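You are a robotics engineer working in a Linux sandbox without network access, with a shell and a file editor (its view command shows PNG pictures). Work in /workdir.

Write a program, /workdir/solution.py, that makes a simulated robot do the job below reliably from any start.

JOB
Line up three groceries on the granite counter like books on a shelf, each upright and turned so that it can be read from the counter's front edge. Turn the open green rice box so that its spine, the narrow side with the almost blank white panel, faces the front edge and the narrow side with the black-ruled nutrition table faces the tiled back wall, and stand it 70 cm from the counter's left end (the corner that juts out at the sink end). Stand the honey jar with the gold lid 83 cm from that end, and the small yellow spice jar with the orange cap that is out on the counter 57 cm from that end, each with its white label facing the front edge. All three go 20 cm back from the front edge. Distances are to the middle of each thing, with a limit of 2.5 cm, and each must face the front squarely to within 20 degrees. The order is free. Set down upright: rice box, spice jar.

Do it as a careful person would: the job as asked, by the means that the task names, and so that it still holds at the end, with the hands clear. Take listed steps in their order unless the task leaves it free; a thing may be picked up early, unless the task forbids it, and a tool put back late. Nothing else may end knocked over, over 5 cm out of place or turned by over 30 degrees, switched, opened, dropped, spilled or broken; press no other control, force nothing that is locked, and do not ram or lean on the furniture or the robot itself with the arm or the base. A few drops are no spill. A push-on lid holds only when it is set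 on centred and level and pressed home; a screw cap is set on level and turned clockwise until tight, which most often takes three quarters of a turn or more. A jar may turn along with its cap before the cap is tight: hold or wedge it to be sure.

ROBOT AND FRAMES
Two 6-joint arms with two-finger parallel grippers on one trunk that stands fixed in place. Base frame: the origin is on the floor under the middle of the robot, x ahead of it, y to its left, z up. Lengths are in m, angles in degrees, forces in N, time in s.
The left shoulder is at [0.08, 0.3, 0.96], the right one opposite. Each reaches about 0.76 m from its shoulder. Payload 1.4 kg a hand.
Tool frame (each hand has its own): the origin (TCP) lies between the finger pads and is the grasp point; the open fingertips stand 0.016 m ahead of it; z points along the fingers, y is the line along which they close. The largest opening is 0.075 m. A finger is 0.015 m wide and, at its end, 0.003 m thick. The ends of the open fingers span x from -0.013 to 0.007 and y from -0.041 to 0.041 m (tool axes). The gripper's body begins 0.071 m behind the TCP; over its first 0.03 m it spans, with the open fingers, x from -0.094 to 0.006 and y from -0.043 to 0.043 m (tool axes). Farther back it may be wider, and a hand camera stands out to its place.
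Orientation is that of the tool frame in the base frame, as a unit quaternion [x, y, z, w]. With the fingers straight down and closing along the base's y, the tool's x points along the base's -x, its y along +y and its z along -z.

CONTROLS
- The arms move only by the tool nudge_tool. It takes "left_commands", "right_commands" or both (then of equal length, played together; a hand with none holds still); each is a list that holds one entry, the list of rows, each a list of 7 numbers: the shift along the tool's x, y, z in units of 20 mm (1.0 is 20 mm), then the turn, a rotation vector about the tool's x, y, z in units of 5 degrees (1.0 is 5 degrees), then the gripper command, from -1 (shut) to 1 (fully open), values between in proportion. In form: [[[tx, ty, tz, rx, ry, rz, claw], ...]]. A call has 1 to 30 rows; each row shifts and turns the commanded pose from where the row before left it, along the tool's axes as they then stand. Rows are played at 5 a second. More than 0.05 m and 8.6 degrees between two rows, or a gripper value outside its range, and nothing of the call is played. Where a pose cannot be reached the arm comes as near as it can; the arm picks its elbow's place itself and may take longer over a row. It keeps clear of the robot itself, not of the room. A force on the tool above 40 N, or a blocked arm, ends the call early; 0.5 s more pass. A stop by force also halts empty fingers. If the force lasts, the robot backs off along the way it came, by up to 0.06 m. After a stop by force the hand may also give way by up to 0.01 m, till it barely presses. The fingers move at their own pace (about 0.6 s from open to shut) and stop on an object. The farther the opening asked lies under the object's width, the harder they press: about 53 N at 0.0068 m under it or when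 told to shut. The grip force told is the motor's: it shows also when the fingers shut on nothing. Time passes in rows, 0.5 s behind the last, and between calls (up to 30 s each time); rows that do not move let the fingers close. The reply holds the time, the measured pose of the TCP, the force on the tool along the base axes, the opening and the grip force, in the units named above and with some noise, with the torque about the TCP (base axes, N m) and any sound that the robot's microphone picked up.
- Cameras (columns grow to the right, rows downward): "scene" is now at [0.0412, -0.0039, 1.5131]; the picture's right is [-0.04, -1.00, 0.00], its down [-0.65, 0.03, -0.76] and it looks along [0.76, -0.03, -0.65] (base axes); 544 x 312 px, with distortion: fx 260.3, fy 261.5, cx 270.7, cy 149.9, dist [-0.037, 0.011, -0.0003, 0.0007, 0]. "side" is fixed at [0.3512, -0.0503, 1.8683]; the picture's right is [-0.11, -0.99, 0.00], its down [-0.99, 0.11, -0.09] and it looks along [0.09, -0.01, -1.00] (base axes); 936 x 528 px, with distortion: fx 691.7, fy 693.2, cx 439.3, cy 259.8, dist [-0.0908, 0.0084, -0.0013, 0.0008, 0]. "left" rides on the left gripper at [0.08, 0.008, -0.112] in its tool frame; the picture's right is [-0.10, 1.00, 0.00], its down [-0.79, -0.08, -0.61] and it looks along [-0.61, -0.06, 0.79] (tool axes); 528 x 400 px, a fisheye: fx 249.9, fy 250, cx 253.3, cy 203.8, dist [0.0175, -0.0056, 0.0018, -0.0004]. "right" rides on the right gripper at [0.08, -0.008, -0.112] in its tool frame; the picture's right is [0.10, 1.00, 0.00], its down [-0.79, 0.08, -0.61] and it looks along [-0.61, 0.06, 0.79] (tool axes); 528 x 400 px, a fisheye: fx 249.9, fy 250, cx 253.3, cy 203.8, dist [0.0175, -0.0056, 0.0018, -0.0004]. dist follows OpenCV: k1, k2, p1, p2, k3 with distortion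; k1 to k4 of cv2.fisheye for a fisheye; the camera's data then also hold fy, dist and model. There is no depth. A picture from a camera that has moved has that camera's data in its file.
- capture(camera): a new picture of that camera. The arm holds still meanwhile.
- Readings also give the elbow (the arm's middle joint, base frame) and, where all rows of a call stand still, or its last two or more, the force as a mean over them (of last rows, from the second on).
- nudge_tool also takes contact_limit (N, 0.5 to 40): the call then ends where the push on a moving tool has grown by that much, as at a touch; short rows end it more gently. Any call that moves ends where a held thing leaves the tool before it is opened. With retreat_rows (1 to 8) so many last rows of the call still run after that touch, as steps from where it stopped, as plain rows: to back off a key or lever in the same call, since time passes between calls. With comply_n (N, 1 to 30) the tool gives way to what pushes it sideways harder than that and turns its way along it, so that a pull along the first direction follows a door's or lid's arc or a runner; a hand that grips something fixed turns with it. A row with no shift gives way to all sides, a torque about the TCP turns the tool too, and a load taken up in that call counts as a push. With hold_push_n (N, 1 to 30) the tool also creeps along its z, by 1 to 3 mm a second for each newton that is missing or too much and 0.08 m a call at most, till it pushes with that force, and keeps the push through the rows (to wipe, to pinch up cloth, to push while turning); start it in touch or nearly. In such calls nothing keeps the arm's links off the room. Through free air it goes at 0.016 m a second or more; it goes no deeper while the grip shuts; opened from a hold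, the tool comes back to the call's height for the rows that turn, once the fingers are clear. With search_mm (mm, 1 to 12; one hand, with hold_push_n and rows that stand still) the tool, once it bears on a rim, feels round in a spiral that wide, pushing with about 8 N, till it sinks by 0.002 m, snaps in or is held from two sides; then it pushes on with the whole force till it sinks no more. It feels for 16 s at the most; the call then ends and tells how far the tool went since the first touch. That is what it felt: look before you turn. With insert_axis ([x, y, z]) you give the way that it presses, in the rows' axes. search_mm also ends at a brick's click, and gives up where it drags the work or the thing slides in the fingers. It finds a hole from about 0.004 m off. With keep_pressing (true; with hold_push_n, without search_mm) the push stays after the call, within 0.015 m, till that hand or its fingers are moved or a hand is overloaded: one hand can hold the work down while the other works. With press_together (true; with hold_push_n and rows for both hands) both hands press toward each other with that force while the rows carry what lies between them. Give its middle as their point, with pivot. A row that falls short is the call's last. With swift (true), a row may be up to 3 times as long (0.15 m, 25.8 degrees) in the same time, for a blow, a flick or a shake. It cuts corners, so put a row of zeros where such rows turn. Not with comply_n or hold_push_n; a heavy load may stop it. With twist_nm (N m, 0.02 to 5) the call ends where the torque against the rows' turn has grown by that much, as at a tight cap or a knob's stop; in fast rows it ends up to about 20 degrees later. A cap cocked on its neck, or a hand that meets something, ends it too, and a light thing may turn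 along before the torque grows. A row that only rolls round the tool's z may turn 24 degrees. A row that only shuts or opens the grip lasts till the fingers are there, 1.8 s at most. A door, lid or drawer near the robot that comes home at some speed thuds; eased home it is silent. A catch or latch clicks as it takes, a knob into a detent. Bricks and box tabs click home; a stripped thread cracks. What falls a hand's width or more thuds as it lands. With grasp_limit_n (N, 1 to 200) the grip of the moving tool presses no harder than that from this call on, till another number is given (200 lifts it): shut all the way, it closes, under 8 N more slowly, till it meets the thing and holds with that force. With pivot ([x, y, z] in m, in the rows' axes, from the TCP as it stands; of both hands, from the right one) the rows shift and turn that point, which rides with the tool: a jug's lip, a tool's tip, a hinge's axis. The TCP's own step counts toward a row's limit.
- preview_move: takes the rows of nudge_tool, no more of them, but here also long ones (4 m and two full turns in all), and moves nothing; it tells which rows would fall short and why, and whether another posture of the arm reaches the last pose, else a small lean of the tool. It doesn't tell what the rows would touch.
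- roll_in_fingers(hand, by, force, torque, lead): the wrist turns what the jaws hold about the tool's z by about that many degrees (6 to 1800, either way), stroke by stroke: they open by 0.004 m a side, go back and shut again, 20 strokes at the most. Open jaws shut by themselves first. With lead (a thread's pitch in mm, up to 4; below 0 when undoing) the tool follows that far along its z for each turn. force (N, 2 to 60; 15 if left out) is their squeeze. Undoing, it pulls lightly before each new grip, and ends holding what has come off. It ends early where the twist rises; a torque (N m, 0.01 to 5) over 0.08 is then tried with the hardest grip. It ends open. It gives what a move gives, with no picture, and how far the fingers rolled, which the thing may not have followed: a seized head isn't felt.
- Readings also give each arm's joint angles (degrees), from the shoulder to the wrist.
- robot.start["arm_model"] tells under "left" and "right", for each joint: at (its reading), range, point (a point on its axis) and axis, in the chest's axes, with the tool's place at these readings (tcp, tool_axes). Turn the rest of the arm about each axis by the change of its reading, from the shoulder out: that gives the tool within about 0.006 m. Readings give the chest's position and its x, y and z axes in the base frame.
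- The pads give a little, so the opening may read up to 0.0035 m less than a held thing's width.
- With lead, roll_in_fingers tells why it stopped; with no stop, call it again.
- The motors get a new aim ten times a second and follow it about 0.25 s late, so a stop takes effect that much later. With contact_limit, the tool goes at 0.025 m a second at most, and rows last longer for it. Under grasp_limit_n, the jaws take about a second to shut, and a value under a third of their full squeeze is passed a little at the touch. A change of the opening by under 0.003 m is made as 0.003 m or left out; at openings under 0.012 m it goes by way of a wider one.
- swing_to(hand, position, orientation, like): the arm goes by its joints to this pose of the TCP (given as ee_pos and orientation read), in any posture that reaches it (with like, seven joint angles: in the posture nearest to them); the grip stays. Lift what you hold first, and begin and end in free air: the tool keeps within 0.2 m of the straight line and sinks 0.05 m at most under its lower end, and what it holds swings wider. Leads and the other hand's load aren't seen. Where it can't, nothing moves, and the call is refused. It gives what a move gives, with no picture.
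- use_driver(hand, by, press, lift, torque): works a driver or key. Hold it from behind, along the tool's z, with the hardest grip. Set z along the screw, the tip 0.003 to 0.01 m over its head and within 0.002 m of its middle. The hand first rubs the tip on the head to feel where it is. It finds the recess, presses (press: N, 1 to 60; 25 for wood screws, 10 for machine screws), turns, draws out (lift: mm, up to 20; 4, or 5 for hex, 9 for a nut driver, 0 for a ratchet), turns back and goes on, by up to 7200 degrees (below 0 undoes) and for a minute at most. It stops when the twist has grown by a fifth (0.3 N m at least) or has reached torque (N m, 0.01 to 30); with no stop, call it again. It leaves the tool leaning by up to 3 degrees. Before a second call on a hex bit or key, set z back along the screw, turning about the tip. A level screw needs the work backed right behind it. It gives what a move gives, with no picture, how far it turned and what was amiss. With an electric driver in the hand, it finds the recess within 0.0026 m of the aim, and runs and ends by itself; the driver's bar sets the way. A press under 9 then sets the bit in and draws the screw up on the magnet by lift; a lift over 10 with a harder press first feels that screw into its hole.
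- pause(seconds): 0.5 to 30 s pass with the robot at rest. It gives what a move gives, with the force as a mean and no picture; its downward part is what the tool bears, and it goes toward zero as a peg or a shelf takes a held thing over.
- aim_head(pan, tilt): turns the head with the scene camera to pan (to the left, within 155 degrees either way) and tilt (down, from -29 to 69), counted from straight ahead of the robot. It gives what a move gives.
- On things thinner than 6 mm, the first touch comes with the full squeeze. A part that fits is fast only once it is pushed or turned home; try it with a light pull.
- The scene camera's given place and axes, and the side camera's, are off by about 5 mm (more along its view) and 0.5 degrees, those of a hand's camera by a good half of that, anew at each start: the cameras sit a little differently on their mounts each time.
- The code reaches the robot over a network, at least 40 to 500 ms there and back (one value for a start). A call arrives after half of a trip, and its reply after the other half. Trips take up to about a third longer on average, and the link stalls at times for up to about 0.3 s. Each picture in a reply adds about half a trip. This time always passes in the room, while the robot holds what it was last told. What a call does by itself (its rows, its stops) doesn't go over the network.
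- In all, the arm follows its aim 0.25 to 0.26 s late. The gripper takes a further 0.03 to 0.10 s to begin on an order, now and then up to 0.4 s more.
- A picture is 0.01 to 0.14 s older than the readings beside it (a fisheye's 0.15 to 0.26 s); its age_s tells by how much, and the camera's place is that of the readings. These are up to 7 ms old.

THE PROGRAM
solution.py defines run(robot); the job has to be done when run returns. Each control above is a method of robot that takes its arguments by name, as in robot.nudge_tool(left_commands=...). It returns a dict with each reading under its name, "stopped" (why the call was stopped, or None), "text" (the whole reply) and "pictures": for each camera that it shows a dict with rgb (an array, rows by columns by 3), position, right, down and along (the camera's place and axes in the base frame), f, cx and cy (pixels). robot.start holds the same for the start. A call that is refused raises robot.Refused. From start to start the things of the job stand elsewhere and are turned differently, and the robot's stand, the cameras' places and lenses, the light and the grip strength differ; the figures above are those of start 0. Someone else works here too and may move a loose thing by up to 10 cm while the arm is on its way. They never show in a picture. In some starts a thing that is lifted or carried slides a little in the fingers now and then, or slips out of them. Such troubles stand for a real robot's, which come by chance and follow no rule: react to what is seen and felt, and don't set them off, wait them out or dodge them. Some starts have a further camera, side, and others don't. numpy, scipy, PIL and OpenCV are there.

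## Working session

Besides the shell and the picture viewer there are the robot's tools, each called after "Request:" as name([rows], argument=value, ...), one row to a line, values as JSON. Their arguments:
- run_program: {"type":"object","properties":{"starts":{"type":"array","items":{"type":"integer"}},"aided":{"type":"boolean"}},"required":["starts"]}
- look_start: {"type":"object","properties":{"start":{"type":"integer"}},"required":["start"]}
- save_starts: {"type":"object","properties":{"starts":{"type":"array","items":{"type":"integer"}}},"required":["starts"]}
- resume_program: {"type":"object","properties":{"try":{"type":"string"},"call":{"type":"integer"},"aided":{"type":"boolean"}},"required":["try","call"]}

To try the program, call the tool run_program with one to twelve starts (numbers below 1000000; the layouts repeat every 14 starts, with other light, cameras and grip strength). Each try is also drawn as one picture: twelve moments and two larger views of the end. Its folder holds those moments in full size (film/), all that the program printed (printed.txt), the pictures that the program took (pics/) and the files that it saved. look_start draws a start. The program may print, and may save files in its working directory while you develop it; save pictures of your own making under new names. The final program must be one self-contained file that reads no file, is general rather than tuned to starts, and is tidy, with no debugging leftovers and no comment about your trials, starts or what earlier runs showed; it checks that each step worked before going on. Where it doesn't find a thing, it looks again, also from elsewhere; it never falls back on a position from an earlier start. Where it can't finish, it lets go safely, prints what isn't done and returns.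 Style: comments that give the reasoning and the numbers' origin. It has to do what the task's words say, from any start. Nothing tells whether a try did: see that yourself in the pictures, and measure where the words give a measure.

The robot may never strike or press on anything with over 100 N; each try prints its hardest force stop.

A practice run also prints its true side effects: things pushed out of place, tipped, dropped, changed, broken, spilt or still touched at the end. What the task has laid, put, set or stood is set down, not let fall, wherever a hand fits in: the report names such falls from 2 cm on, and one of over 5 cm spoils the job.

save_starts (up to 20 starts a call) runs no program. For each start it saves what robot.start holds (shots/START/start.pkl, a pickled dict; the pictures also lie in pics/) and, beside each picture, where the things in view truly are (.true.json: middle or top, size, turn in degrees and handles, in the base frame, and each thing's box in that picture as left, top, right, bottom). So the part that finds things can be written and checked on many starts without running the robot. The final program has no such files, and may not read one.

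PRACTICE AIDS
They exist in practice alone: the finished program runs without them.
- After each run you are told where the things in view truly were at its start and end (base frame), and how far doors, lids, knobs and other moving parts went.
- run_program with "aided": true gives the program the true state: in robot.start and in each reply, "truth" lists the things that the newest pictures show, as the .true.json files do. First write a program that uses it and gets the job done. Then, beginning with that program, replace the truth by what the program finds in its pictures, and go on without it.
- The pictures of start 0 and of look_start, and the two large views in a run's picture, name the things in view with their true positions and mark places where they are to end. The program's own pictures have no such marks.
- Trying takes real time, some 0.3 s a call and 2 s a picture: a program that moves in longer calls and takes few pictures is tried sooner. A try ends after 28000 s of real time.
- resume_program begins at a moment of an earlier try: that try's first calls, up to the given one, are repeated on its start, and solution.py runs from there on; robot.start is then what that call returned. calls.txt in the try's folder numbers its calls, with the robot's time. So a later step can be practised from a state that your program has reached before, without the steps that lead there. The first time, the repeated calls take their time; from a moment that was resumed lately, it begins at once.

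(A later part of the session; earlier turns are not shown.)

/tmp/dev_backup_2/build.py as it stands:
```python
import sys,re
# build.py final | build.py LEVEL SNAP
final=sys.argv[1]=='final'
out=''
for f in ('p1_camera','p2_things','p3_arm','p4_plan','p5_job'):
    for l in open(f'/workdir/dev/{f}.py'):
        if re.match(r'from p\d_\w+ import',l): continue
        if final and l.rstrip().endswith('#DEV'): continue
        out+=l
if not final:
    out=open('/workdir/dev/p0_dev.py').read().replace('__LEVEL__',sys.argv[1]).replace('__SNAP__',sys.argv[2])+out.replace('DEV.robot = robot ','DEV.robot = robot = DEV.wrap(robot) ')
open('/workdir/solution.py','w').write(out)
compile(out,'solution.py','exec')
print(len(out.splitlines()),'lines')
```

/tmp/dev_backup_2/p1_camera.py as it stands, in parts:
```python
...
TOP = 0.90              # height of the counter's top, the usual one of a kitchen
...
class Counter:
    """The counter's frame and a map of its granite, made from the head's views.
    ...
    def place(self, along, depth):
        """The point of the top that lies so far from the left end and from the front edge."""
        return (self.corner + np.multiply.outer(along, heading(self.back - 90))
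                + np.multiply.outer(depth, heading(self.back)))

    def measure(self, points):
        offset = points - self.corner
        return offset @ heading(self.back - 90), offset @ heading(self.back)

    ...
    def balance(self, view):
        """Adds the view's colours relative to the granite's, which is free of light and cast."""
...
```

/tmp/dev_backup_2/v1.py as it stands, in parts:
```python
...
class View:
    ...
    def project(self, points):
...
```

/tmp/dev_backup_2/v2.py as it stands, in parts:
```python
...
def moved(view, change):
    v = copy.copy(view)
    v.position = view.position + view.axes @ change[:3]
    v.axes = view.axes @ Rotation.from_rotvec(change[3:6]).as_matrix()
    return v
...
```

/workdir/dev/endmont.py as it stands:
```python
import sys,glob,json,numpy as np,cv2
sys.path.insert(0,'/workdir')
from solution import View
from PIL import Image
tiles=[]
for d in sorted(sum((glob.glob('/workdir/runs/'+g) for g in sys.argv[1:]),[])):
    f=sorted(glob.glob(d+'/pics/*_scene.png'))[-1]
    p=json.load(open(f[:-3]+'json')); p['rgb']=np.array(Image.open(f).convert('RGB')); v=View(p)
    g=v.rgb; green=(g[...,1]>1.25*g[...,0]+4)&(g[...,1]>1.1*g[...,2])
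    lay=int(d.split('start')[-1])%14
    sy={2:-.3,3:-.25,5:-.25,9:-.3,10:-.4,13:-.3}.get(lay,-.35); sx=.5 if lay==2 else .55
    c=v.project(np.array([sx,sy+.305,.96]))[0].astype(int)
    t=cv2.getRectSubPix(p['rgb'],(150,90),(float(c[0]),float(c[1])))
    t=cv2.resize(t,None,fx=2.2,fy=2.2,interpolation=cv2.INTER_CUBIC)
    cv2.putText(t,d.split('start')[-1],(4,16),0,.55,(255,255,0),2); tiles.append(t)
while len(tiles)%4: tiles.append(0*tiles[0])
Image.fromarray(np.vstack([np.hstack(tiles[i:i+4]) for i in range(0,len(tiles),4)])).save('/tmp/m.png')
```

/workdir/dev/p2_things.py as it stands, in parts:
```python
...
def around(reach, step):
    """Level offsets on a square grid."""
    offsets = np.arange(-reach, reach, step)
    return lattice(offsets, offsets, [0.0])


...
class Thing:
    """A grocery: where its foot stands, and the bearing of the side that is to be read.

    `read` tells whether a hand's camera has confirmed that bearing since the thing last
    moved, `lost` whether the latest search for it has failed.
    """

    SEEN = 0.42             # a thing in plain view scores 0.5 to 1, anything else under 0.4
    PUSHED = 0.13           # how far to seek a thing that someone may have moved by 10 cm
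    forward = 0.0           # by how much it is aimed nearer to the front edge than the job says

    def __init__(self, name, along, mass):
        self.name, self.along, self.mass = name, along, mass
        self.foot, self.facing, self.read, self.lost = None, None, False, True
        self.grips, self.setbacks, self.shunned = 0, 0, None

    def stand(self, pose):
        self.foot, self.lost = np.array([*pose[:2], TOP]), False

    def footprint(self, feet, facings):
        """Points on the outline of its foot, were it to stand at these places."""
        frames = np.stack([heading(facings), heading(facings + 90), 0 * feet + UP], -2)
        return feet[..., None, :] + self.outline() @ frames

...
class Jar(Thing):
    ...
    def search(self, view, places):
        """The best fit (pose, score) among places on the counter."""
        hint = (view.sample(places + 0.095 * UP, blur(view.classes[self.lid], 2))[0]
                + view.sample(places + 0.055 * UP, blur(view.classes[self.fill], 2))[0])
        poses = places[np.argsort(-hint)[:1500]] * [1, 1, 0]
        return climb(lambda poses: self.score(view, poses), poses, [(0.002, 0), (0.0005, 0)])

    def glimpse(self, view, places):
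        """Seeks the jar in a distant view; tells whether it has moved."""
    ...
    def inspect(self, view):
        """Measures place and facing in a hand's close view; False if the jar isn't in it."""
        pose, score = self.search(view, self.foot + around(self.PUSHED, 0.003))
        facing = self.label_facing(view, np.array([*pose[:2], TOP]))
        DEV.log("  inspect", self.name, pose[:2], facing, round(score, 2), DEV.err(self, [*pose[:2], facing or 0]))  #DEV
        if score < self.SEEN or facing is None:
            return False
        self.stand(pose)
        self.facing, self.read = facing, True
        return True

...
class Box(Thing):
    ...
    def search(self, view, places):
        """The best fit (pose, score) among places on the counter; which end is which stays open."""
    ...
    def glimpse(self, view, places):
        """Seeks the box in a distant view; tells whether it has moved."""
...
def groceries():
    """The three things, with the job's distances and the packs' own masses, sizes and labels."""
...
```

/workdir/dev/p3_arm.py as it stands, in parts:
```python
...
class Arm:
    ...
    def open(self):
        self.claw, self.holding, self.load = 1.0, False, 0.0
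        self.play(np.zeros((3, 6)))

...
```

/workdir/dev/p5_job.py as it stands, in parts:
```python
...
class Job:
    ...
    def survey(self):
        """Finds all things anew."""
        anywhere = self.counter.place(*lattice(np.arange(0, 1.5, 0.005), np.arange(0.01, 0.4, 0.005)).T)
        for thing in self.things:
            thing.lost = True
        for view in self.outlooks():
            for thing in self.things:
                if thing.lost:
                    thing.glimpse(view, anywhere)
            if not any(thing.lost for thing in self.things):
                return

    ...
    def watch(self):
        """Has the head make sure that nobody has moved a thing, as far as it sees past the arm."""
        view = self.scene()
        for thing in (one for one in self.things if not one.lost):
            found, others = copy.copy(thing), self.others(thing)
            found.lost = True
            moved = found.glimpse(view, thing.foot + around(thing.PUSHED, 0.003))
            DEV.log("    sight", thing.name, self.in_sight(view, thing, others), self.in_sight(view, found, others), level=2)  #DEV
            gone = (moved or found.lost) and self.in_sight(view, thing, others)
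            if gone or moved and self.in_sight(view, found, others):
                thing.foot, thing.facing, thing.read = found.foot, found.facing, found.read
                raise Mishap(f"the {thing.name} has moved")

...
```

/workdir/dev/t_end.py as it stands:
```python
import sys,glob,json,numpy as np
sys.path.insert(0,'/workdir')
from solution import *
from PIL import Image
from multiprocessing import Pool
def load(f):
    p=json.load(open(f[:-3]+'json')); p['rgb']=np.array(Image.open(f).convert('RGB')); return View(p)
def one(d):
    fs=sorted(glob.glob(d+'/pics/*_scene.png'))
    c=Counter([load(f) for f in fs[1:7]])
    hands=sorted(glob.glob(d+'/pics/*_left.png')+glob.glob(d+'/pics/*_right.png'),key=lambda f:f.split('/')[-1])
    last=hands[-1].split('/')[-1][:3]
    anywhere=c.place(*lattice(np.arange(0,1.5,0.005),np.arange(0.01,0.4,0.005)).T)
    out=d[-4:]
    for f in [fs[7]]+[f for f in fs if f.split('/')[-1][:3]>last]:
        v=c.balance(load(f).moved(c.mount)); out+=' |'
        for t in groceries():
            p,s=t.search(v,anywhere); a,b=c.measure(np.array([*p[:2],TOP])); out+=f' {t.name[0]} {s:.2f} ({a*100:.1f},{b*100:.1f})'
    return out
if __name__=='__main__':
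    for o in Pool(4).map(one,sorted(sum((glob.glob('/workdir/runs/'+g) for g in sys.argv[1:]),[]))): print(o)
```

```bash
cd /workdir && python3 - <<'EOF'
def sub(f, a, b):
    s=open(f).read()
    assert s.count(a)==1,(f,a,s.count(a))
    open(f,'w').write(s.replace(a,b))
f='dev/p5_job.py'
sub(f,'''        """Finds all things anew."""
''','''        """Finds all things anew, first near where they were: end-on, the box is less green than the sponge."""
''')
sub(f,'''            for thing in self.things:
                if thing.lost:
                    thing.glimpse(view, anywhere)
''','''            for thing in self.things:
                if thing.lost and thing.foot is not None:
                    thing.glimpse(view, thing.vicinity())
                if thing.lost:
                    thing.glimpse(view, anywhere)
''')
sub(f,'''found.glimpse(view, thing.foot + around(thing.PUSHED, 0.003))''','''found.glimpse(view, thing.vicinity())''')
f='dev/p2_things.py'
sub(f,'''    PUSHED = 0.13           # how far to seek a thing that someone may have moved by 10 cm
''','')
sub(f,'''    def footprint(self, feet, facings):
''','''    def vicinity(self):
        """Where to seek it again: someone may have moved it by 10 cm, and 3 cm allow for errors."""
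        return self.foot + around(0.13, 0.003)

    def footprint(self, feet, facings):
''')
sub(f,'''self.search(view, self.foot + around(self.PUSHED, 0.003))''','''self.search(view, self.vicinity())''')
EOF
grep -n "PUSHED" dev/p*.py; python3 dev/build.py final && cat > dev/t_end2.py <<'EOF'
import sys,glob
sys.path.insert(0,'/workdir/dev')
from t_end import *
def one(d):
    fs=sorted(glob.glob(d+'/pics/*_scene.png'))
    c=Counter([load(f) for f in fs[1:7]])
    last=sorted(f.split('/')[-1] for f in glob.glob(d+'/pics/*_left.png')+glob.glob(d+'/pics/*_right.png'))[-1][:3]
    f=[f for f in fs if f.split('/')[-1][:3]>last][0]
    v=c.balance(load(f).moved(c.mount)); out=d[-4:]
    for t in groceries():
        t.foot=c.place(t.along-.007,.2); p,s=t.search(v,t.vicinity()); a,b=c.measure(np.array([*p[:2],TOP])); out+=f' {t.name[0]} {s:.2f} ({a*100:.1f},{b*100:.1f})'
    if d.endswith('2006'):
        im=v.rgb.astype(np.uint8).copy(); q=v.project(c.place(.001,.197)+np.array([[0,0,0],[0,0,.17]]))[0].astype(int); cv2.line(im,tuple(map(int,q[0])),tuple(map(int,q[1])),(255,0,0),1)
        Image.fromarray(cv2.resize(im,None,fx=1.5,fy=1.5)).save('/tmp/m.png')
    return out
for o in Pool(4).map(one,sorted(sum((glob.glob('/workdir/runs/'+g) for g in sys.argv[1:]),[]))): print(o)
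EOF
python3 dev/t_end2.py '020*' '023*'
```

```text
1375 lines
2002 r 0.54 (70.0,18.7) h 0.70 (82.7,20.9) s 0.60 (55.8,20.3)
2003 r 0.58 (69.4,18.9) h 0.62 (82.1,19.7) s 0.62 (55.8,19.8)
2004 r 0.61 (69.3,18.3) h 0.64 (82.5,19.7) s 0.61 (56.1,20.2)
2005 r 0.56 (69.1,19.0) h 0.63 (82.1,20.4) s 0.57 (55.8,19.6)
2006 r 0.57 (68.9,18.5) h 0.64 (82.6,20.0) s 0.66 (56.4,19.8)
2007 r 0.52 (69.7,18.9) h 0.65 (82.7,20.2) s 0.61 (56.1,20.0)
2008 r 0.58 (69.1,18.7) h 0.60 (82.7,19.9) s 0.64 (55.9,19.9)
2009 r 0.52 (69.3,19.1) h 0.71 (82.8,20.3) s 0.65 (56.3,20.0)
2010 r 0.53 (69.1,19.1) h 0.69 (82.3,19.5) s 0.61 (56.3,20.5)
2011 r 0.53 (69.3,18.9) h 0.68 (82.4,19.1) s 0.63 (56.4,19.4)
2012 r 0.47 (69.5,19.1) h 0.70 (82.2,20.4) s 0.60 (56.5,19.1)
2013 r 0.57 (69.2,18.9) h 0.71 (82.3,20.3) s 0.63 (56.1,19.5)
2014 r 0.56 (69.6,19.2) h 0.63 (82.1,20.0) s 0.63 (56.2,20.1)
2015 r 0.53 (69.3,19.0) h 0.68 (82.4,20.4) s 0.60 (56.6,19.9)
```

View /tmp/m.png

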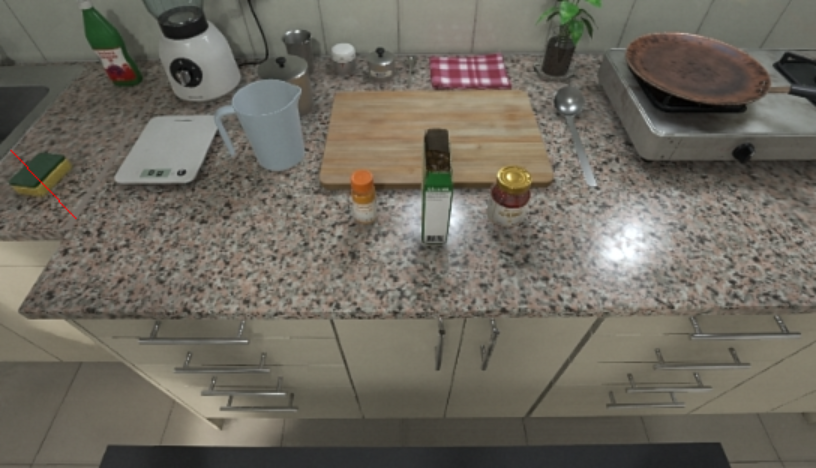

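```bash
cd /workdir && cp solution.py /tmp/final_v2.py && awk 'length>120' solution.py | wc -l && grep -c DEV solution.py; python3 -c "print([s%14 for s in (31010,47125,58214,66319,73502,84171,90236,125307,240018,377127,518402,903413)])"
```

```text
0
0
[0, 1, 2, 1, 2, 3, 6, 7, 2, 9, 10, 7]
```

Request:
run_program(starts=[31010,47125,58214,66321,73504,84173,90236,125307,240024,377127,518402,903417])

```text
start 31010: the program ran to its end; ended at 225 s after 117 calls; force stops 0; side effects: none; picture: runs/024_start31010/film.png
truly, at the start (base frame, m): long grain rice box middle [0.502, -0.081, 0.985], turned -90.0 degrees; counter front strip top [0.48, -0.35, 0.9], turned -90.0 degrees; honey jar middle [0.513, -0.208, 0.948], turned -163.0 degrees; spice jar middle [0.521, 0.228, 0.95], turned 4.0 degrees; lid middle [0.513, -0.208, 0.992], turned -163.0 degrees; lid middle [0.521, 0.228, 0.994], turned 4.0 degrees; top left drawer unit drawer middle [0.593, 0.39, 0.78], slid to 0.0 (shut 0.0, open 0.475); kitchen scale tare button middle [0.654, 0.465, 0.919], slid to -0.0 (shut 0.0, open 0.002); second left drawer unit drawer middle [0.593, 0.39, 0.636], slid to 0.0 (shut 0.0, open 0.475); right pan cupboard door middle [0.394, -0.221, 0.511], turned to 0.0 degrees (shut 0.0, open 108.0); water jug middle [0.72, 0.29, 0.972], turned 110.0 degrees; top right drawer unit drawer middle [0.593, -0.6, 0.78], slid to 0.0 (shut 0.0, open 0.475)
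truly, at the end (base frame, m): long grain rice box middle [0.54, -0.049, 0.985], turned -1.0 degrees; counter front strip top [0.48, -0.35, 0.9], turned -90.0 degrees; honey jar middle [0.548, -0.178, 0.948], turned -90.0 degrees; spice jar middle [0.546, 0.092, 0.95], turned -87.0 degrees
truly, parts that move: top left drawer unit drawer slides from 0 (shut) to 475 (open) mm: 0 at the start, 0 to 0 on the way, 0 at the end; kitchen scale tare button slides from 0 (shut) to 2 (open) mm: -0 at the start, -0 to -0 on the way, -0 at the end; second left drawer unit drawer slides from 0 (shut) to 475 (open) mm: 0 at the start, 0 to 0 on the way, 0 at the end; right pan cupboard door turns from 0 (shut) to 108 (open) degrees: 0 at the start, 0 to 0 on the way, 0 at the end; top right drawer unit drawer slides from 0 (shut) to 475 (open) mm: 0 at the start, 0 to 0 on the way, 0 at the end
Done: the rice box stands 69.8 cm from the left end and 18.8 cm from the front edge, turned by 0 degrees.
Done: the honey jar stands 82.7 cm from the left end and 19.7 cm from the front edge, turned by -0 degrees.
Done: the spice jar stands 55.8 cm from the left end and 19.5 cm from the front edge, turned by 2 degrees.

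start 47125: the program ran to its end; ended at 202 s after 116 calls; force stops 0; side effects: none; picture: runs/024_start47125/film.png
truly, at the start (base frame, m): long grain rice box middle [0.468, -0.036, 0.985], turned -90.0 degrees; counter front strip top [0.48, -0.35, 0.9], turned -90.0 degrees; honey jar middle [0.55, -0.409, 0.948], turned 146.0 degrees; spice jar middle [0.529, 0.211, 0.95], turned 8.0 degrees; lid middle [0.529, 0.211, 0.994], turned 8.0 degrees; lid middle [0.55, -0.409, 0.992], turned 146.0 degrees; top left drawer unit drawer middle [0.593, 0.39, 0.78], slid to 0.0 (shut 0.0, open 0.475); kitchen scale tare button middle [0.654, 0.465, 0.919], slid to -0.0 (shut 0.0, open 0.002); second left drawer unit drawer middle [0.593, 0.39, 0.636], slid to 0.0 (shut 0.0, open 0.475); right pan cupboard door middle [0.394, -0.221, 0.511], turned to 0.0 degrees (shut 0.0, open 108.0); water jug middle [0.72, 0.29, 0.972], turned 110.0 degrees; top right drawer unit drawer middle [0.593, -0.6, 0.78], slid to 0.0 (shut 0.0, open 0.475)
truly, at the end (base frame, m): long grain rice box middle [0.544, -0.044, 0.985], turned 1.0 degrees; counter front strip top [0.48, -0.35, 0.9], turned -90.0 degrees; honey jar middle [0.55, -0.179, 0.948], turned -89.0 degrees; spice jar middle [0.55, 0.089, 0.95], turned -91.0 degrees
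truly, parts that move: top left drawer unit drawer slides from 0 (shut) to 475 (open) mm: 0 at the start, 0 to 0 on the way, 0 at the end; kitchen scale tare button slides from 0 (shut) to 2 (open) mm: -0 at the start, -0 to -0 on the way, -0 at the end; second left drawer unit drawer slides from 0 (shut) to 475 (open) mm: 0 at the start, 0 to 0 on the way, 0 at the end; right pan cupboard door turns from 0 (shut) to 108 (open) degrees: 0 at the start, 0 to 0 on the way, 0 at the end; top right drawer unit drawer slides from 0 (shut) to 475 (open) mm: 0 at the start, 0 to 0 on the way, 0 at the end; left stove knob turns from 0 (shut) to 165 (open) degrees: 0 at the start, 0 to 0 on the way, 0 at the end; second right drawer unit drawer slides from 0 (shut) to 475 (open) mm: 0 at the start, 0 to 0 on the way, 0 at the end
Done: the rice box stands 69.3 cm from the left end and 19.2 cm from the front edge, turned by 2 degrees.
Done: the honey jar stands 82.6 cm from the left end and 19.9 cm from the front edge, turned by -0 degrees.
Done: the spice jar stands 56.0 cm from the left end and 19.9 cm from the front edge, turned by -3 degrees.

start 58214: the program ran to its end; ended at 275 s after 155 calls; force stops 0; side effects: none; picture: runs/024_start58214/film.png
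truly, at the start (base frame, m): long grain rice box middle [0.458, -0.09, 0.985], turned -90.0 degrees; counter front strip top [0.43, -0.3, 0.9], turned -90.0 degrees; honey jar middle [0.494, -0.344, 0.948], turned -86.0 degrees; spice jar middle [0.473, 0.281, 0.95], turned -58.0 degrees; lid middle [0.473, 0.281, 0.994], turned -58.0 degrees; lid middle [0.494, -0.344, 0.992], turned -86.0 degrees; water jug middle [0.67, 0.34, 0.972], turned 110.0 degrees; top left drawer unit drawer middle [0.543, 0.44, 0.78], slid to 0.0 (shut 0.0, open 0.475); kitchen scale tare button middle [0.604, 0.515, 0.919], slid to -0.0 (shut 0.0, open 0.002); left stove knob middle [0.604, -0.61, 0.958], turned to 0.0 degrees (shut 0.0, open 165.0); top right drawer unit drawer middle [0.543, -0.55, 0.78], slid to 0.0 (shut 0.0, open 0.475)
truly, at the end (base frame, m): long grain rice box middle [0.494, 0.002, 0.985], turned -1.0 degrees; counter front strip top [0.43, -0.3, 0.9], turned -90.0 degrees; honey jar middle [0.496, -0.128, 0.948], turned -90.0 degrees; spice jar middle [0.5, 0.133, 0.95], turned -90.0 degrees
truly, parts that move: top left drawer unit drawer slides from 0 (shut) to 475 (open) mm: 0 at the start, 0 to 0 on the way, 0 at the end; kitchen scale tare button slides from 0 (shut) to 2 (open) mm: -0 at the start, -0 to -0 on the way, -0 at the end; left stove knob turns from 0 (shut) to 165 (open) degrees: 0 at the start, 0 to 0 on the way, 0 at the end; top right drawer unit drawer slides from 0 (shut) to 475 (open) mm: 0 at the start, 0 to 0 on the way, 0 at the end; second left drawer unit drawer slides from 0 (shut) to 475 (open) mm: 0 at the start, 0 to 0 on the way, 0 at the end; second right drawer unit drawer slides from 0 (shut) to 475 (open) mm: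 0 at the start, 0 to 0 on the way, 0 at the end
Looking again: the right arm was stopped: stopped in row 8 (right hand): the held thing left the tool; the commanded pose is now the measured one.
Done: the rice box stands 69.3 cm from the left end and 19.4 cm from the front edge, turned by 1 degrees.
Done: the honey jar stands 82.4 cm from the left end and 19.4 cm from the front edge, turned by -0 degrees.
Done: the spice jar stands 56.4 cm from the left end and 19.9 cm from the front edge, turned by -1 degrees.

start 66321: the program ran to its end; ended at 271 s after 151 calls; force stops 0; side effects: none; picture: runs/024_start66321/film.png
truly, at the start (base frame, m): long grain rice box middle [0.477, 0.003, 0.985], turned -90.0 degrees; counter front strip top [0.48, -0.25, 0.9], turned -90.0 degrees; honey jar middle [0.511, -0.299, 0.948], turned 56.0 degrees; spice jar middle [0.521, 0.31, 0.95], turned -35.0 degrees; lid middle [0.511, -0.299, 0.992], turned 56.0 degrees; lid middle [0.521, 0.31, 0.994], turned -35.0 degrees; top left drawer unit drawer middle [0.593, 0.49, 0.78], slid to 0.0 (shut 0.0, open 0.475); top right drawer unit drawer middle [0.593, -0.5, 0.78], slid to 0.0 (shut 0.0, open 0.475); left pan cupboard door middle [0.394, 0.121, 0.511], turned to 0.0 degrees (shut 0.0, open 108.0); right pan cupboard door middle [0.394, -0.121, 0.511], turned to 0.0 degrees (shut 0.0, open 108.0); second left drawer unit drawer middle [0.593, 0.49, 0.636], slid to 0.0 (shut 0.0, open 0.475); second right drawer unit drawer middle [0.593, -0.5, 0.636], slid to 0.0 (shut 0.0, open 0.475); water jug middle [0.72, 0.39, 0.972], turned 110.0 degrees; kitchen scale tare button middle [0.654, 0.565, 0.919], slid to -0.0 (shut 0.0, open 0.002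); left stove knob middle [0.654, -0.56, 0.958], turned to 0.0 degrees (shut 0.0, open 165.0)
truly, at the end (base frame, m): long grain rice box middle [0.543, 0.055, 0.985], turned -1.0 degrees; counter front strip top [0.48, -0.25, 0.9], turned -90.0 degrees; honey jar middle [0.546, -0.077, 0.948], turned -87.0 degrees; spice jar middle [0.552, 0.184, 0.95], turned -89.0 degrees
truly, parts that move: top left drawer unit drawer slides from 0 (shut) to 475 (open) mm: 0 at the start, 0 to 0 on the way, 0 at the end; top right drawer unit drawer slides from 0 (shut) to 475 (open) mm: 0 at the start, 0 to 0 on the way, 0 at the end; left pan cupboard door turns from 0 (shut) to 108 (open) degrees: 0 at the start, 0 to 0 on the way, 0 at the end; right pan cupboard door turns from 0 (shut) to 108 (open) degrees: 0 at the start, 0 to 0 on the way, 0 at the end; second left drawer unit drawer slides from 0 (shut) to 475 (open) mm: 0 at the start, 0 to 0 on the way, 0 at the end; second right drawer unit drawer slides from 0 (shut) to 475 (open) mm: 0 at the start, 0 to 0 on the way, 0 at the end; kitchen scale tare button slides from 0 (shut) to 2 (open) mm: -0 at the start, -0 to -0 on the way, -0 at the end; left stove knob turns from 0 (shut) to 165 (open) degrees: 0 at the start, 0 to 0 on the way, 0 at the end
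Done: the rice box stands 69.2 cm from the left end and 19.1 cm from the front edge, turned by -1 degrees.
Done: the honey jar stands 82.3 cm from the left end and 19.3 cm from the front edge, turned by 3 degrees.
Done: the spice jar stands 56.4 cm from the left end and 20.0 cm from the front edge, turned by -1 degrees.

start 73504: the program ran to its end; ended at 235 s after 135 calls; force stops 0; side effects: none; picture: runs/024_start73504/film.png
truly, at the start (base frame, m): long grain rice box middle [0.508, -0.122, 0.985], turned -90.0 degrees; counter front strip top [0.48, -0.35, 0.9], turned -90.0 degrees; honey jar middle [0.549, -0.393, 0.948], turned -127.0 degrees; spice jar middle [0.544, 0.215, 0.95], turned -135.0 degrees; lid middle [0.544, 0.215, 0.994], turned -135.0 degrees; lid middle [0.549, -0.393, 0.992], turned -127.0 degrees; top left drawer unit drawer middle [0.593, 0.39, 0.78], slid to 0.0 (shut 0.0, open 0.475); kitchen scale tare button middle [0.654, 0.465, 0.919], slid to -0.0 (shut 0.0, open 0.002); second left drawer unit drawer middle [0.593, 0.39, 0.636], slid to 0.0 (shut 0.0, open 0.475); right pan cupboard door middle [0.394, -0.221, 0.511], turned to 0.0 degrees (shut 0.0, open 108.0); water jug middle [0.72, 0.29, 0.972], turned 110.0 degrees; top right drawer unit drawer middle [0.593, -0.6, 0.78], slid to 0.0 (shut 0.0, open 0.475)
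truly, at the end (base frame, m): long grain rice box middle [0.547, -0.05, 0.985], turned -1.0 degrees; counter front strip top [0.48, -0.35, 0.9], turned -90.0 degrees; honey jar middle [0.547, -0.173, 0.948], turned -87.0 degrees; spice jar middle [0.55, 0.082, 0.95], turned -96.0 degrees
truly, parts that move: top left drawer unit drawer slides from 0 (shut) to 475 (open) mm: 0 at the start, 0 to 0 on the way, 0 at the end; kitchen scale tare button slides from 0 (shut) to 2 (open) mm: -0 at the start, -0 to -0 on the way, -0 at the end; second left drawer unit drawer slides from 0 (shut) to 475 (open) mm: 0 at the start, 0 to 0 on the way, 0 at the end; right pan cupboard door turns from 0 (shut) to 108 (open) degrees: 0 at the start, 0 to 0 on the way, 0 at the end; top right drawer unit drawer slides from 0 (shut) to 475 (open) mm: 0 at the start, 0 to 0 on the way, 0 at the end; left stove knob turns from 0 (shut) to 165 (open) degrees: 0 at the start, 0 to 0 on the way, 0 at the end; second right drawer unit drawer slides from 0 (shut) to 475 (open) mm: 0 at the start, 0 to 0 on the way, 0 at the end; blender speed dial turns from 0 (shut) to 120 (open) degrees: 0 at the start, 0 to 0 on the way, 0 at the end
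Done: the rice box stands 69.6 cm from the left end and 19.5 cm from the front edge, turned by -0 degrees.
Done: the honey jar stands 82.0 cm from the left end and 19.5 cm from the front edge, turned by 4 degrees.
Done: the spice jar stands 56.5 cm from the left end and 19.9 cm from the front edge, turned by -4 degrees.

start 84173: the program ran to its end; ended at 188 s after 106 calls; force stops 0; side effects: none; picture: runs/024_start84173/film.png
truly, at the start (base frame, m): long grain rice box middle [0.469, 0.023, 0.985], turned -90.0 degrees; counter front strip top [0.48, -0.25, 0.9], turned -90.0 degrees; honey jar middle [0.521, -0.126, 0.948], turned 167.0 degrees; spice jar middle [0.523, 0.327, 0.95], turned -95.0 degrees; lid middle [0.523, 0.327, 0.994], turned -95.0 degrees; lid middle [0.521, -0.126, 0.992], turned 167.0 degrees; top left drawer unit drawer middle [0.593, 0.49, 0.78], slid to 0.0 (shut 0.0, open 0.475); top right drawer unit drawer middle [0.593, -0.5, 0.78], slid to 0.0 (shut 0.0, open 0.475); right pan cupboard door middle [0.394, -0.121, 0.511], turned to 0.0 degrees (shut 0.0, open 108.0); second left drawer unit drawer middle [0.593, 0.49, 0.636], slid to 0.0 (shut 0.0, open 0.475); left pan cupboard door middle [0.394, 0.121, 0.511], turned to 0.0 degrees (shut 0.0, open 108.0); second right drawer unit drawer middle [0.593, -0.5, 0.636], slid to 0.0 (shut 0.0, open 0.475); water jug middle [0.72, 0.39, 0.972], turned 110.0 degrees; kitchen scale tare button middle [0.654, 0.565, 0.919], slid to -0.0 (shut 0.0, open 0.002); left stove knob middle [0.654, -0.56, 0.958], turned to 0.0 degrees (shut 0.0, open 165.0)
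truly, at the end (base frame, m): long grain rice box middle [0.543, 0.046, 0.985], turned -2.0 degrees; counter front strip top [0.48, -0.25, 0.9], turned -90.0 degrees; honey jar middle [0.558, -0.074, 0.948], turned -95.0 degrees; spice jar middle [0.548, 0.187, 0.95], turned -90.0 degrees
truly, parts that move: top left drawer unit drawer slides from 0 (shut) to 475 (open) mm: 0 at the start, 0 to 0 on the way, 0 at the end; top right drawer unit drawer slides from 0 (shut) to 475 (open) mm: 0 at the start, 0 to 0 on the way, 0 at the end; right pan cupboard door turns from 0 (shut) to 108 (open) degrees: 0 at the start, 0 to 0 on the way, 0 at the end; second left drawer unit drawer slides from 0 (shut) to 475 (open) mm: 0 at the start, 0 to 0 on the way, 0 at the end; left pan cupboard door turns from 0 (shut) to 108 (open) degrees: 0 at the start, 0 to 0 on the way, 0 at the end; second right drawer unit drawer slides from 0 (shut) to 475 (open) mm: 0 at the start, 0 to 0 on the way, 0 at the end; kitchen scale tare button slides from 0 (shut) to 2 (open) mm: -0 at the start, -0 to -0 on the way, -0 at the end; left stove knob turns from 0 (shut) to 165 (open) degrees: 0 at the start, 0 to 0 on the way, 0 at the end
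Done: the rice box stands 70.1 cm from the left end and 19.2 cm from the front edge, turned by -1 degrees.
Done: the honey jar stands 82.1 cm from the left end and 20.6 cm from the front edge, turned by -6 degrees.
Done: the spice jar stands 56.1 cm from the left end and 19.7 cm from the front edge, turned by -1 degrees.

start 90236: the program ran to its end; ended at 281 s after 139 calls; force stops 0; side effects: none; picture: runs/024_start90236/film.png
truly, at the start (base frame, m): long grain rice box middle [0.456, -0.112, 0.985], turned -90.0 degrees; counter front strip top [0.48, -0.35, 0.9], turned -90.0 degrees; honey jar middle [0.511, -0.278, 0.948], turned -74.0 degrees; spice jar middle [0.519, 0.233, 0.95], turned 125.0 degrees; lid middle [0.511, -0.278, 0.992], turned -73.0 degrees; lid middle [0.519, 0.233, 0.994], turned 125.0 degrees; top left drawer unit drawer middle [0.593, 0.39, 0.78], slid to 0.0 (shut 0.0, open 0.475); kitchen scale tare button middle [0.654, 0.465, 0.919], slid to -0.0 (shut 0.0, open 0.002); second left drawer unit drawer middle [0.593, 0.39, 0.636], slid to 0.0 (shut 0.0, open 0.475); right pan cupboard door middle [0.394, -0.221, 0.511], turned to 0.0 degrees (shut 0.0, open 108.0); water jug middle [0.72, 0.29, 0.972], turned 110.0 degrees; top right drawer unit drawer middle [0.593, -0.6, 0.78], slid to 0.0 (shut 0.0, open 0.475)
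truly, at the end (base frame, m): long grain rice box middle [0.536, -0.05, 0.985], turned -2.0 degrees; counter front strip top [0.48, -0.35, 0.9], turned -90.0 degrees; honey jar middle [0.546, -0.175, 0.948], turned -90.0 degrees; spice jar middle [0.548, 0.083, 0.95], turned -88.0 degrees
truly, parts that move: top left drawer unit drawer slides from 0 (shut) to 475 (open) mm: 0 at the start, 0 to 0 on the way, 0 at the end; kitchen scale tare button slides from 0 (shut) to 2 (open) mm: -0 at the start, -0 to -0 on the way, -0 at the end; second left drawer unit drawer slides from 0 (shut) to 475 (open) mm: 0 at the start, 0 to 0 on the way, 0 at the end; right pan cupboard door turns from 0 (shut) to 108 (open) degrees: 0 at the start, 0 to 0 on the way, 0 at the end; top right drawer unit drawer slides from 0 (shut) to 475 (open) mm: 0 at the start, 0 to 0 on the way, 0 at the end; left stove knob turns from 0 (shut) to 165 (open) degrees: 0 at the start, 0 to 0 on the way, 0 at the end; blender speed dial turns from 0 (shut) to 120 (open) degrees: 0 at the start, 0 to 0 on the way, 0 at the end
Done: the rice box stands 69.5 cm from the left end and 18.5 cm from the front edge, turned by -1 degrees.
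Done: the honey jar stands 82.2 cm from the left end and 19.5 cm from the front edge, turned by -0 degrees.
Done: the spice jar stands 56.5 cm from the left end and 19.7 cm from the front edge, turned by 1 degrees.

start 125307: the program ran to its end; ended at 206 s after 114 calls; force stops 0; side effects: none; picture: runs/024_start125307/film.png
truly, at the start (base frame, m): long grain rice box middle [0.501, -0.052, 0.985], turned -90.0 degrees; counter front strip top [0.48, -0.35, 0.9], turned -90.0 degrees; honey jar middle [0.547, -0.299, 0.948], turned -136.0 degrees; spice jar middle [0.54, 0.217, 0.95], turned -56.0 degrees; lid middle [0.547, -0.299, 0.992], turned -136.0 degrees; lid middle [0.54, 0.217, 0.994], turned -56.0 degrees; top left drawer unit drawer middle [0.593, 0.39, 0.78], slid to 0.0 (shut 0.0, open 0.475); kitchen scale tare button middle [0.654, 0.465, 0.919], slid to -0.0 (shut 0.0, open 0.002); second left drawer unit drawer middle [0.593, 0.39, 0.636], slid to 0.0 (shut 0.0, open 0.475); right pan cupboard door middle [0.394, -0.221, 0.511], turned to 0.0 degrees (shut 0.0, open 108.0); water jug middle [0.72, 0.29, 0.972], turned 110.0 degrees; top right drawer unit drawer middle [0.593, -0.6, 0.78], slid to 0.0 (shut 0.0, open 0.475)
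truly, at the end (base frame, m): long grain rice box middle [0.543, -0.047, 0.985], turned 0.0 degrees; counter front strip top [0.48, -0.35, 0.9], turned -90.0 degrees; honey jar middle [0.55, -0.18, 0.948], turned -90.0 degrees; spice jar middle [0.545, 0.086, 0.95], turned -90.0 degrees
truly, parts that move: top left drawer unit drawer slides from 0 (shut) to 475 (open) mm: 0 at the start, 0 to 0 on the way, 0 at the end; kitchen scale tare button slides from 0 (shut) to 2 (open) mm: -0 at the start, -0 to -0 on the way, -0 at the end; second left drawer unit drawer slides from 0 (shut) to 475 (open) mm: 0 at the start, 0 to 0 on the way, 0 at the end; right pan cupboard door turns from 0 (shut) to 108 (open) degrees: 0 at the start, 0 to 0 on the way, 0 at the end; top right drawer unit drawer slides from 0 (shut) to 475 (open) mm: 0 at the start, 0 to 0 on the way, 0 at the end; left stove knob turns from 0 (shut) to 165 (open) degrees: 0 at the start, 0 to 0 on the way, 0 at the end; second right drawer unit drawer slides from 0 (shut) to 475 (open) mm: 0 at the start, 0 to 0 on the way, 0 at the end
Done: the rice box stands 69.4 cm from the left end and 19.2 cm from the front edge, turned by 1 degrees.
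Done: the honey jar stands 82.6 cm from the left end and 19.9 cm from the front edge, turned by 1 degrees.
Done: the spice jar stands 56.1 cm from the left end and 19.4 cm from the front edge, turned by -2 degrees.

start 240024: the program ran to its end; ended at 204 s after 117 calls; force stops 0; side effects: none; picture: runs/024_start240024/film.png
truly, at the start (base frame, m): long grain rice box middle [0.501, -0.105, 0.985], turned -90.0 degrees; counter front strip top [0.48, -0.35, 0.9], turned -90.0 degrees; honey jar middle [0.549, -0.248, 0.948], turned -120.0 degrees; spice jar middle [0.572, 0.231, 0.95], turned 55.0 degrees; lid middle [0.549, -0.248, 0.992], turned -120.0 degrees; lid middle [0.572, 0.231, 0.994], turned 55.0 degrees; top left drawer unit drawer middle [0.593, 0.39, 0.78], slid to 0.0 (shut 0.0, open 0.475); kitchen scale tare button middle [0.654, 0.465, 0.919], slid to -0.0 (shut 0.0, open 0.002); second left drawer unit drawer middle [0.593, 0.39, 0.636], slid to 0.0 (shut 0.0, open 0.475); right pan cupboard door middle [0.394, -0.221, 0.511], turned to 0.0 degrees (shut 0.0, open 108.0); top right drawer unit drawer middle [0.593, -0.6, 0.78], slid to 0.0 (shut 0.0, open 0.475); water jug middle [0.72, 0.29, 0.972], turned 110.0 degrees
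truly, at the end (base frame, m): long grain rice box middle [0.539, -0.048, 0.985], turned -1.0 degrees; counter front strip top [0.48, -0.35, 0.9], turned -90.0 degrees; honey jar middle [0.548, -0.18, 0.948], turned -91.0 degrees; spice jar middle [0.551, 0.082, 0.95], turned -84.0 degrees
truly, parts that move: top left drawer unit drawer slides from 0 (shut) to 475 (open) mm: 0 at the start, 0 to 0 on the way, 0 at the end; kitchen scale tare button slides from 0 (shut) to 2 (open) mm: -0 at the start, -0 to -0 on the way, -0 at the end; second left drawer unit drawer slides from 0 (shut) to 475 (open) mm: 0 at the start, 0 to 0 on the way, 0 at the end; right pan cupboard door turns from 0 (shut) to 108 (open) degrees: 0 at the start, 0 to 0 on the way, 0 at the end; top right drawer unit drawer slides from 0 (shut) to 475 (open) mm: 0 at the start, 0 to 0 on the way, 0 at the end; left stove knob turns from 0 (shut) to 165 (open) degrees: 0 at the start, 0 to 0 on the way, 0 at the end; blender speed dial turns from 0 (shut) to 120 (open) degrees: 0 at the start, 0 to 0 on the way, 0 at the end
Done: the rice box stands 69.4 cm from the left end and 18.7 cm from the front edge, turned by 1 degrees.
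Done: the honey jar stands 82.6 cm from the left end and 19.7 cm from the front edge, turned by -0 degrees.
Done: the spice jar stands 56.5 cm from the left end and 20.0 cm from the front edge, turned by 5 degrees.

start 377127: the program ran to its end; ended at 212 s after 113 calls; force stops 0; side effects: none; picture: runs/024_start377127/film.png
truly, at the start (base frame, m): long grain rice box middle [0.442, 0.003, 0.985], turned -90.0 degrees; counter front strip top [0.48, -0.3, 0.9], turned -90.0 degrees; honey jar middle [0.511, -0.273, 0.948], turned -12.0 degrees; spice jar middle [0.536, 0.272, 0.95], turned -143.0 degrees; lid middle [0.511, -0.273, 0.992], turned -12.0 degrees; lid middle [0.536, 0.272, 0.994], turned -143.0 degrees; top left drawer unit drawer middle [0.593, 0.44, 0.78], slid to 0.0 (shut 0.0, open 0.475); top right drawer unit drawer middle [0.593, -0.55, 0.78], slid to 0.0 (shut 0.0, open 0.475); right pan cupboard door middle [0.394, -0.171, 0.511], turned to 0.0 degrees (shut 0.0, open 108.0); second left drawer unit drawer middle [0.593, 0.44, 0.636], slid to 0.0 (shut 0.0, open 0.475); kitchen scale tare button middle [0.654, 0.515, 0.919], slid to -0.0 (shut 0.0, open 0.002); water jug middle [0.72, 0.34, 0.972], turned 110.0 degrees; left pan cupboard door middle [0.394, 0.071, 0.511], turned to 0.0 degrees (shut 0.0, open 108.0)
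truly, at the end (base frame, m): long grain rice box middle [0.543, 0.006, 0.985], turned 0.0 degrees; counter front strip top [0.48, -0.3, 0.9], turned -90.0 degrees; honey jar middle [0.547, -0.126, 0.948], turned -90.0 degrees; spice jar middle [0.543, 0.136, 0.95], turned -90.0 degrees
truly, parts that move: top left drawer unit drawer slides from 0 (shut) to 475 (open) mm: 0 at the start, 0 to 0 on the way, 0 at the end; top right drawer unit drawer slides from 0 (shut) to 475 (open) mm: 0 at the start, 0 to 0 on the way, 0 at the end; right pan cupboard door turns from 0 (shut) to 108 (open) degrees: 0 at the start, 0 to 0 on the way, 0 at the end; second left drawer unit drawer slides from 0 (shut) to 475 (open) mm: 0 at the start, 0 to 0 on the way, 0 at the end; kitchen scale tare button slides from 0 (shut) to 2 (open) mm: -0 at the start, -0 to -0 on the way, -0 at the end; left pan cupboard door turns from 0 (shut) to 108 (open) degrees: 0 at the start, 0 to 0 on the way, 0 at the end; left stove knob turns from 0 (shut) to 165 (open) degrees: 0 at the start, 0 to 0 on the way, 0 at the end; second right drawer unit drawer slides from 0 (shut) to 475 (open) mm: 0 at the start, 0 to 0 on the way, 0 at the end
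Done: the rice box stands 69.2 cm from the left end and 19.1 cm from the front edge, turned by 1 degrees.
Done: the honey jar stands 82.3 cm from the left end and 19.5 cm from the front edge, turned by -0 degrees.
Done: the spice jar stands 56.1 cm from the left end and 19.2 cm from the front edge, turned by 1 degrees.

start 518402: the program ran to its end; ended at 255 s after 147 calls; force stops 0; side effects: none; picture: runs/024_start518402/film.png
truly, at the start (base frame, m): long grain rice box middle [0.469, -0.14, 0.985], turned -90.0 degrees; counter front strip top [0.48, -0.4, 0.9], turned -90.0 degrees; honey jar middle [0.547, -0.388, 0.948], turned -105.0 degrees; spice jar middle [0.562, 0.179, 0.95], turned 150.0 degrees; lid middle [0.547, -0.388, 0.992], turned -105.0 degrees; lid middle [0.562, 0.179, 0.994], turned 150.0 degrees; top left drawer unit drawer middle [0.593, 0.34, 0.78], slid to 0.0 (shut 0.0, open 0.475); kitchen scale tare button middle [0.654, 0.415, 0.919], slid to -0.0 (shut 0.0, open 0.002); second left drawer unit drawer middle [0.593, 0.34, 0.636], slid to 0.0 (shut 0.0, open 0.475); right pan cupboard door middle [0.394, -0.271, 0.511], turned to 0.0 degrees (shut 0.0, open 108.0); water jug middle [0.72, 0.24, 0.972], turned 110.0 degrees
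truly, at the end (base frame, m): long grain rice box middle [0.537, -0.091, 0.985], turned 1.0 degrees; counter front strip top [0.48, -0.4, 0.9], turned -90.0 degrees; honey jar middle [0.55, -0.227, 0.948], turned -90.0 degrees; spice jar middle [0.547, 0.035, 0.95], turned -87.0 degrees
truly, parts that move: top left drawer unit drawer slides from 0 (shut) to 475 (open) mm: 0 at the start, 0 to 0 on the way, 0 at the end; kitchen scale tare button slides from 0 (shut) to 2 (open) mm: -0 at the start, -0 to -0 on the way, -0 at the end; second left drawer unit drawer slides from 0 (shut) to 475 (open) mm: 0 at the start, 0 to 0 on the way, 0 at the end; right pan cupboard door turns from 0 (shut) to 108 (open) degrees: 0 at the start, 0 to 0 on the way, 0 at the end; left stove knob turns from 0 (shut) to 165 (open) degrees: 0 at the start, 0 to 0 on the way, 0 at the end; top right drawer unit drawer slides from 0 (shut) to 475 (open) mm: 0 at the start, 0 to 0 on the way, 0 at the end; second right drawer unit drawer slides from 0 (shut) to 475 (open) mm: 0 at the start, 0 to 0 on the way, 0 at the end; blender speed dial turns from 0 (shut) to 120 (open) degrees: 0 at the start, 0 to 0 on the way, 0 at the end
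Done: the rice box stands 68.9 cm from the left end and 18.5 cm from the front edge, turned by 2 degrees.
Done: the honey jar stands 82.4 cm from the left end and 19.9 cm from the front edge, turned by 1 degrees.
Done: the spice jar stands 56.2 cm from the left end and 19.6 cm from the front edge, turned by 4 degrees.

start 903417: the program ran to its end; ended at 294 s after 139 calls; force stops 0; side effects: none; picture: runs/024_start903417/film.png
truly, at the start (base frame, m): long grain rice box middle [0.495, -0.173, 0.985], turned -90.0 degrees; counter front strip top [0.48, -0.35, 0.9], turned -90.0 degrees; honey jar middle [0.542, -0.39, 0.948], turned -172.0 degrees; spice jar middle [0.516, 0.22, 0.95], turned -137.0 degrees; lid middle [0.516, 0.22, 0.994], turned -137.0 degrees; lid middle [0.542, -0.39, 0.992], turned -172.0 degrees; top left drawer unit drawer middle [0.593, 0.39, 0.78], slid to 0.0 (shut 0.0, open 0.475); kitchen scale tare button middle [0.654, 0.465, 0.919], slid to -0.0 (shut 0.0, open 0.002); right pan cupboard door middle [0.394, -0.221, 0.511], turned to 0.0 degrees (shut 0.0, open 108.0); second left drawer unit drawer middle [0.593, 0.39, 0.636], slid to 0.0 (shut 0.0, open 0.475); top right drawer unit drawer middle [0.593, -0.6, 0.78], slid to 0.0 (shut 0.0, open 0.475); water jug middle [0.72, 0.29, 0.972], turned 110.0 degrees
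truly, at the end (base frame, m): long grain rice box middle [0.541, -0.045, 0.985], turned 0.0 degrees; counter front strip top [0.48, -0.35, 0.9], turned -90.0 degrees; honey jar middle [0.548, -0.175, 0.948], turned -90.0 degrees; spice jar middle [0.544, 0.086, 0.95], turned -89.0 degrees
truly, parts that move: top left drawer unit drawer slides from 0 (shut) to 475 (open) mm: 0 at the start, 0 to 0 on the way, 0 at the end; kitchen scale tare button slides from 0 (shut) to 2 (open) mm: -0 at the start, -0 to -0 on the way, -0 at the end; right pan cupboard door turns from 0 (shut) to 108 (open) degrees: 0 at the start, 0 to 0 on the way, 0 at the end; second left drawer unit drawer slides from 0 (shut) to 475 (open) mm: 0 at the start, 0 to 0 on the way, 0 at the end; top right drawer unit drawer slides from 0 (shut) to 475 (open) mm: 0 at the start, 0 to 0 on the way, 0 at the end; left stove knob turns from 0 (shut) to 165 (open) degrees: 0 at the start, 0 to 0 on the way, 0 at the end; second right drawer unit drawer slides from 0 (shut) to 475 (open) mm: 0 at the start, 0 to 0 on the way, 0 at the end
Done: the rice box stands 69.2 cm from the left end and 19.0 cm from the front edge, turned by 1 degrees.
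Done: the honey jar stands 82.2 cm from the left end and 19.7 cm from the front edge, turned by 2 degrees.
Done: the spice jar stands 56.2 cm from the left end and 19.4 cm from the front edge, turned by 1 degrees.
```

Request:
run_program(starts=[700012,812013])

```text
start 700012: the program ran to its end; ended at 243 s after 140 calls; force stops 0; side effects: none; picture: runs/025_start700012/film.png
truly, at the start (base frame, m): long grain rice box middle [0.459, -0.067, 0.985], turned -90.0 degrees; counter front strip top [0.48, -0.35, 0.9], turned -90.0 degrees; honey jar middle [0.528, -0.249, 0.948], turned 173.0 degrees; spice jar middle [0.511, 0.214, 0.95], turned -96.0 degrees; lid middle [0.511, 0.214, 0.994], turned -96.0 degrees; lid middle [0.528, -0.249, 0.992], turned 173.0 degrees; top left drawer unit drawer middle [0.593, 0.39, 0.78], slid to 0.0 (shut 0.0, open 0.475); kitchen scale tare button middle [0.654, 0.465, 0.919], slid to -0.0 (shut 0.0, open 0.002); second left drawer unit drawer middle [0.593, 0.39, 0.636], slid to 0.0 (shut 0.0, open 0.475); right pan cupboard door middle [0.394, -0.221, 0.511], turned to 0.0 degrees (shut 0.0, open 108.0); water jug middle [0.72, 0.29, 0.972], turned 110.0 degrees; top right drawer unit drawer middle [0.593, -0.6, 0.78], slid to 0.0 (shut 0.0, open 0.475)
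truly, at the end (base frame, m): long grain rice box middle [0.544, -0.041, 0.985], turned 1.0 degrees; counter front strip top [0.48, -0.35, 0.9], turned -90.0 degrees; honey jar middle [0.541, -0.175, 0.948], turned -88.0 degrees; spice jar middle [0.549, 0.083, 0.95], turned -91.0 degrees
truly, parts that move: top left drawer unit drawer slides from 0 (shut) to 475 (open) mm: 0 at the start, 0 to 0 on the way, 0 at the end; kitchen scale tare button slides from 0 (shut) to 2 (open) mm: -0 at the start, -0 to -0 on the way, -0 at the end; second left drawer unit drawer slides from 0 (shut) to 475 (open) mm: 0 at the start, 0 to 0 on the way, 0 at the end; right pan cupboard door turns from 0 (shut) to 108 (open) degrees: 0 at the start, 0 to 0 on the way, 0 at the end; top right drawer unit drawer slides from 0 (shut) to 475 (open) mm: 0 at the start, 0 to 0 on the way, 0 at the end; left stove knob turns from 0 (shut) to 165 (open) degrees: 0 at the start, 0 to 0 on the way, 0 at the end
Done: the rice box stands 68.9 cm from the left end and 19.2 cm from the front edge, turned by 2 degrees.
Done: the honey jar stands 82.2 cm from the left end and 18.9 cm from the front edge, turned by 2 degrees.
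Done: the spice jar stands 56.5 cm from the left end and 19.9 cm from the front edge, turned by -2 degrees.

start 812013: the program ran to its end; ended at 315 s after 177 calls; force stops 0; side effects: none; picture: runs/025_start812013/film.png
truly, at the start (base frame, m): long grain rice box middle [0.503, 0.018, 0.985], turned -90.0 degrees; counter front strip top [0.48, -0.3, 0.9], turned -90.0 degrees; honey jar middle [0.559, -0.342, 0.948], turned 157.0 degrees; spice jar middle [0.552, 0.289, 0.95], turned 169.0 degrees; lid middle [0.552, 0.289, 0.994], turned 169.0 degrees; lid middle [0.559, -0.342, 0.992], turned 157.0 degrees; top left drawer unit drawer middle [0.593, 0.44, 0.78], slid to 0.0 (shut 0.0, open 0.475); top right drawer unit drawer middle [0.593, -0.55, 0.78], slid to 0.0 (shut 0.0, open 0.475); right pan cupboard door middle [0.394, -0.171, 0.511], turned to 0.0 degrees (shut 0.0, open 108.0); second left drawer unit drawer middle [0.593, 0.44, 0.636], slid to 0.0 (shut 0.0, open 0.475); kitchen scale tare button middle [0.654, 0.515, 0.919], slid to -0.0 (shut 0.0, open 0.002); water jug middle [0.72, 0.34, 0.972], turned 110.0 degrees
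truly, at the end (base frame, m): long grain rice box middle [0.545, 0.01, 0.985], turned -1.0 degrees; counter front strip top [0.48, -0.3, 0.9], turned -90.0 degrees; honey jar middle [0.557, -0.126, 0.948], turned -89.0 degrees; spice jar middle [0.544, 0.134, 0.95], turned -90.0 degrees
truly, parts that move: top left drawer unit drawer slides from 0 (shut) to 475 (open) mm: 0 at the start, 0 to 0 on the way, 0 at the end; top right drawer unit drawer slides from 0 (shut) to 475 (open) mm: 0 at the start, 0 to 0 on the way, 0 at the end; right pan cupboard door turns from 0 (shut) to 108 (open) degrees: 0 at the start, 0 to 0 on the way, 0 at the end; second left drawer unit drawer slides from 0 (shut) to 475 (open) mm: 0 at the start, 0 to 0 on the way, 0 at the end; kitchen scale tare button slides from 0 (shut) to 2 (open) mm: -0 at the start, -0 to -0 on the way, -0 at the end; left stove knob turns from 0 (shut) to 165 (open) degrees: 0 at the start, 0 to 0 on the way, 0 at the end; second right drawer unit drawer slides from 0 (shut) to 475 (open) mm: 0 at the start, 0 to 0 on the way, 0 at the end; blender speed dial turns from 0 (shut) to 120 (open) degrees: 0 at the start, 0 to 0 on the way, 0 at the end
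Done: the rice box stands 68.9 cm from the left end and 19.2 cm from the front edge, turned by -0 degrees.
Done: the honey jar stands 82.4 cm from the left end and 20.5 cm from the front edge, turned by 1 degrees.
Done: the spice jar stands 56.5 cm from the left end and 19.3 cm from the front edge, turned by 1 degrees.
```

```bash
cd /workdir && python3 dev/endmont.py '024*' '025*' && cmp solution.py /tmp/final_v2.py && cmp solution.py runs/025_start700012/solution.py && echo same; grep -h "Looking again\|Not done\|Giving" runs/024*/printed.txt runs/025*/printed.txt
```

```text
same
Looking again: the right arm was stopped: stopped in row 8 (right hand): the held thing left the tool; the commanded pose is now the measured one.
```

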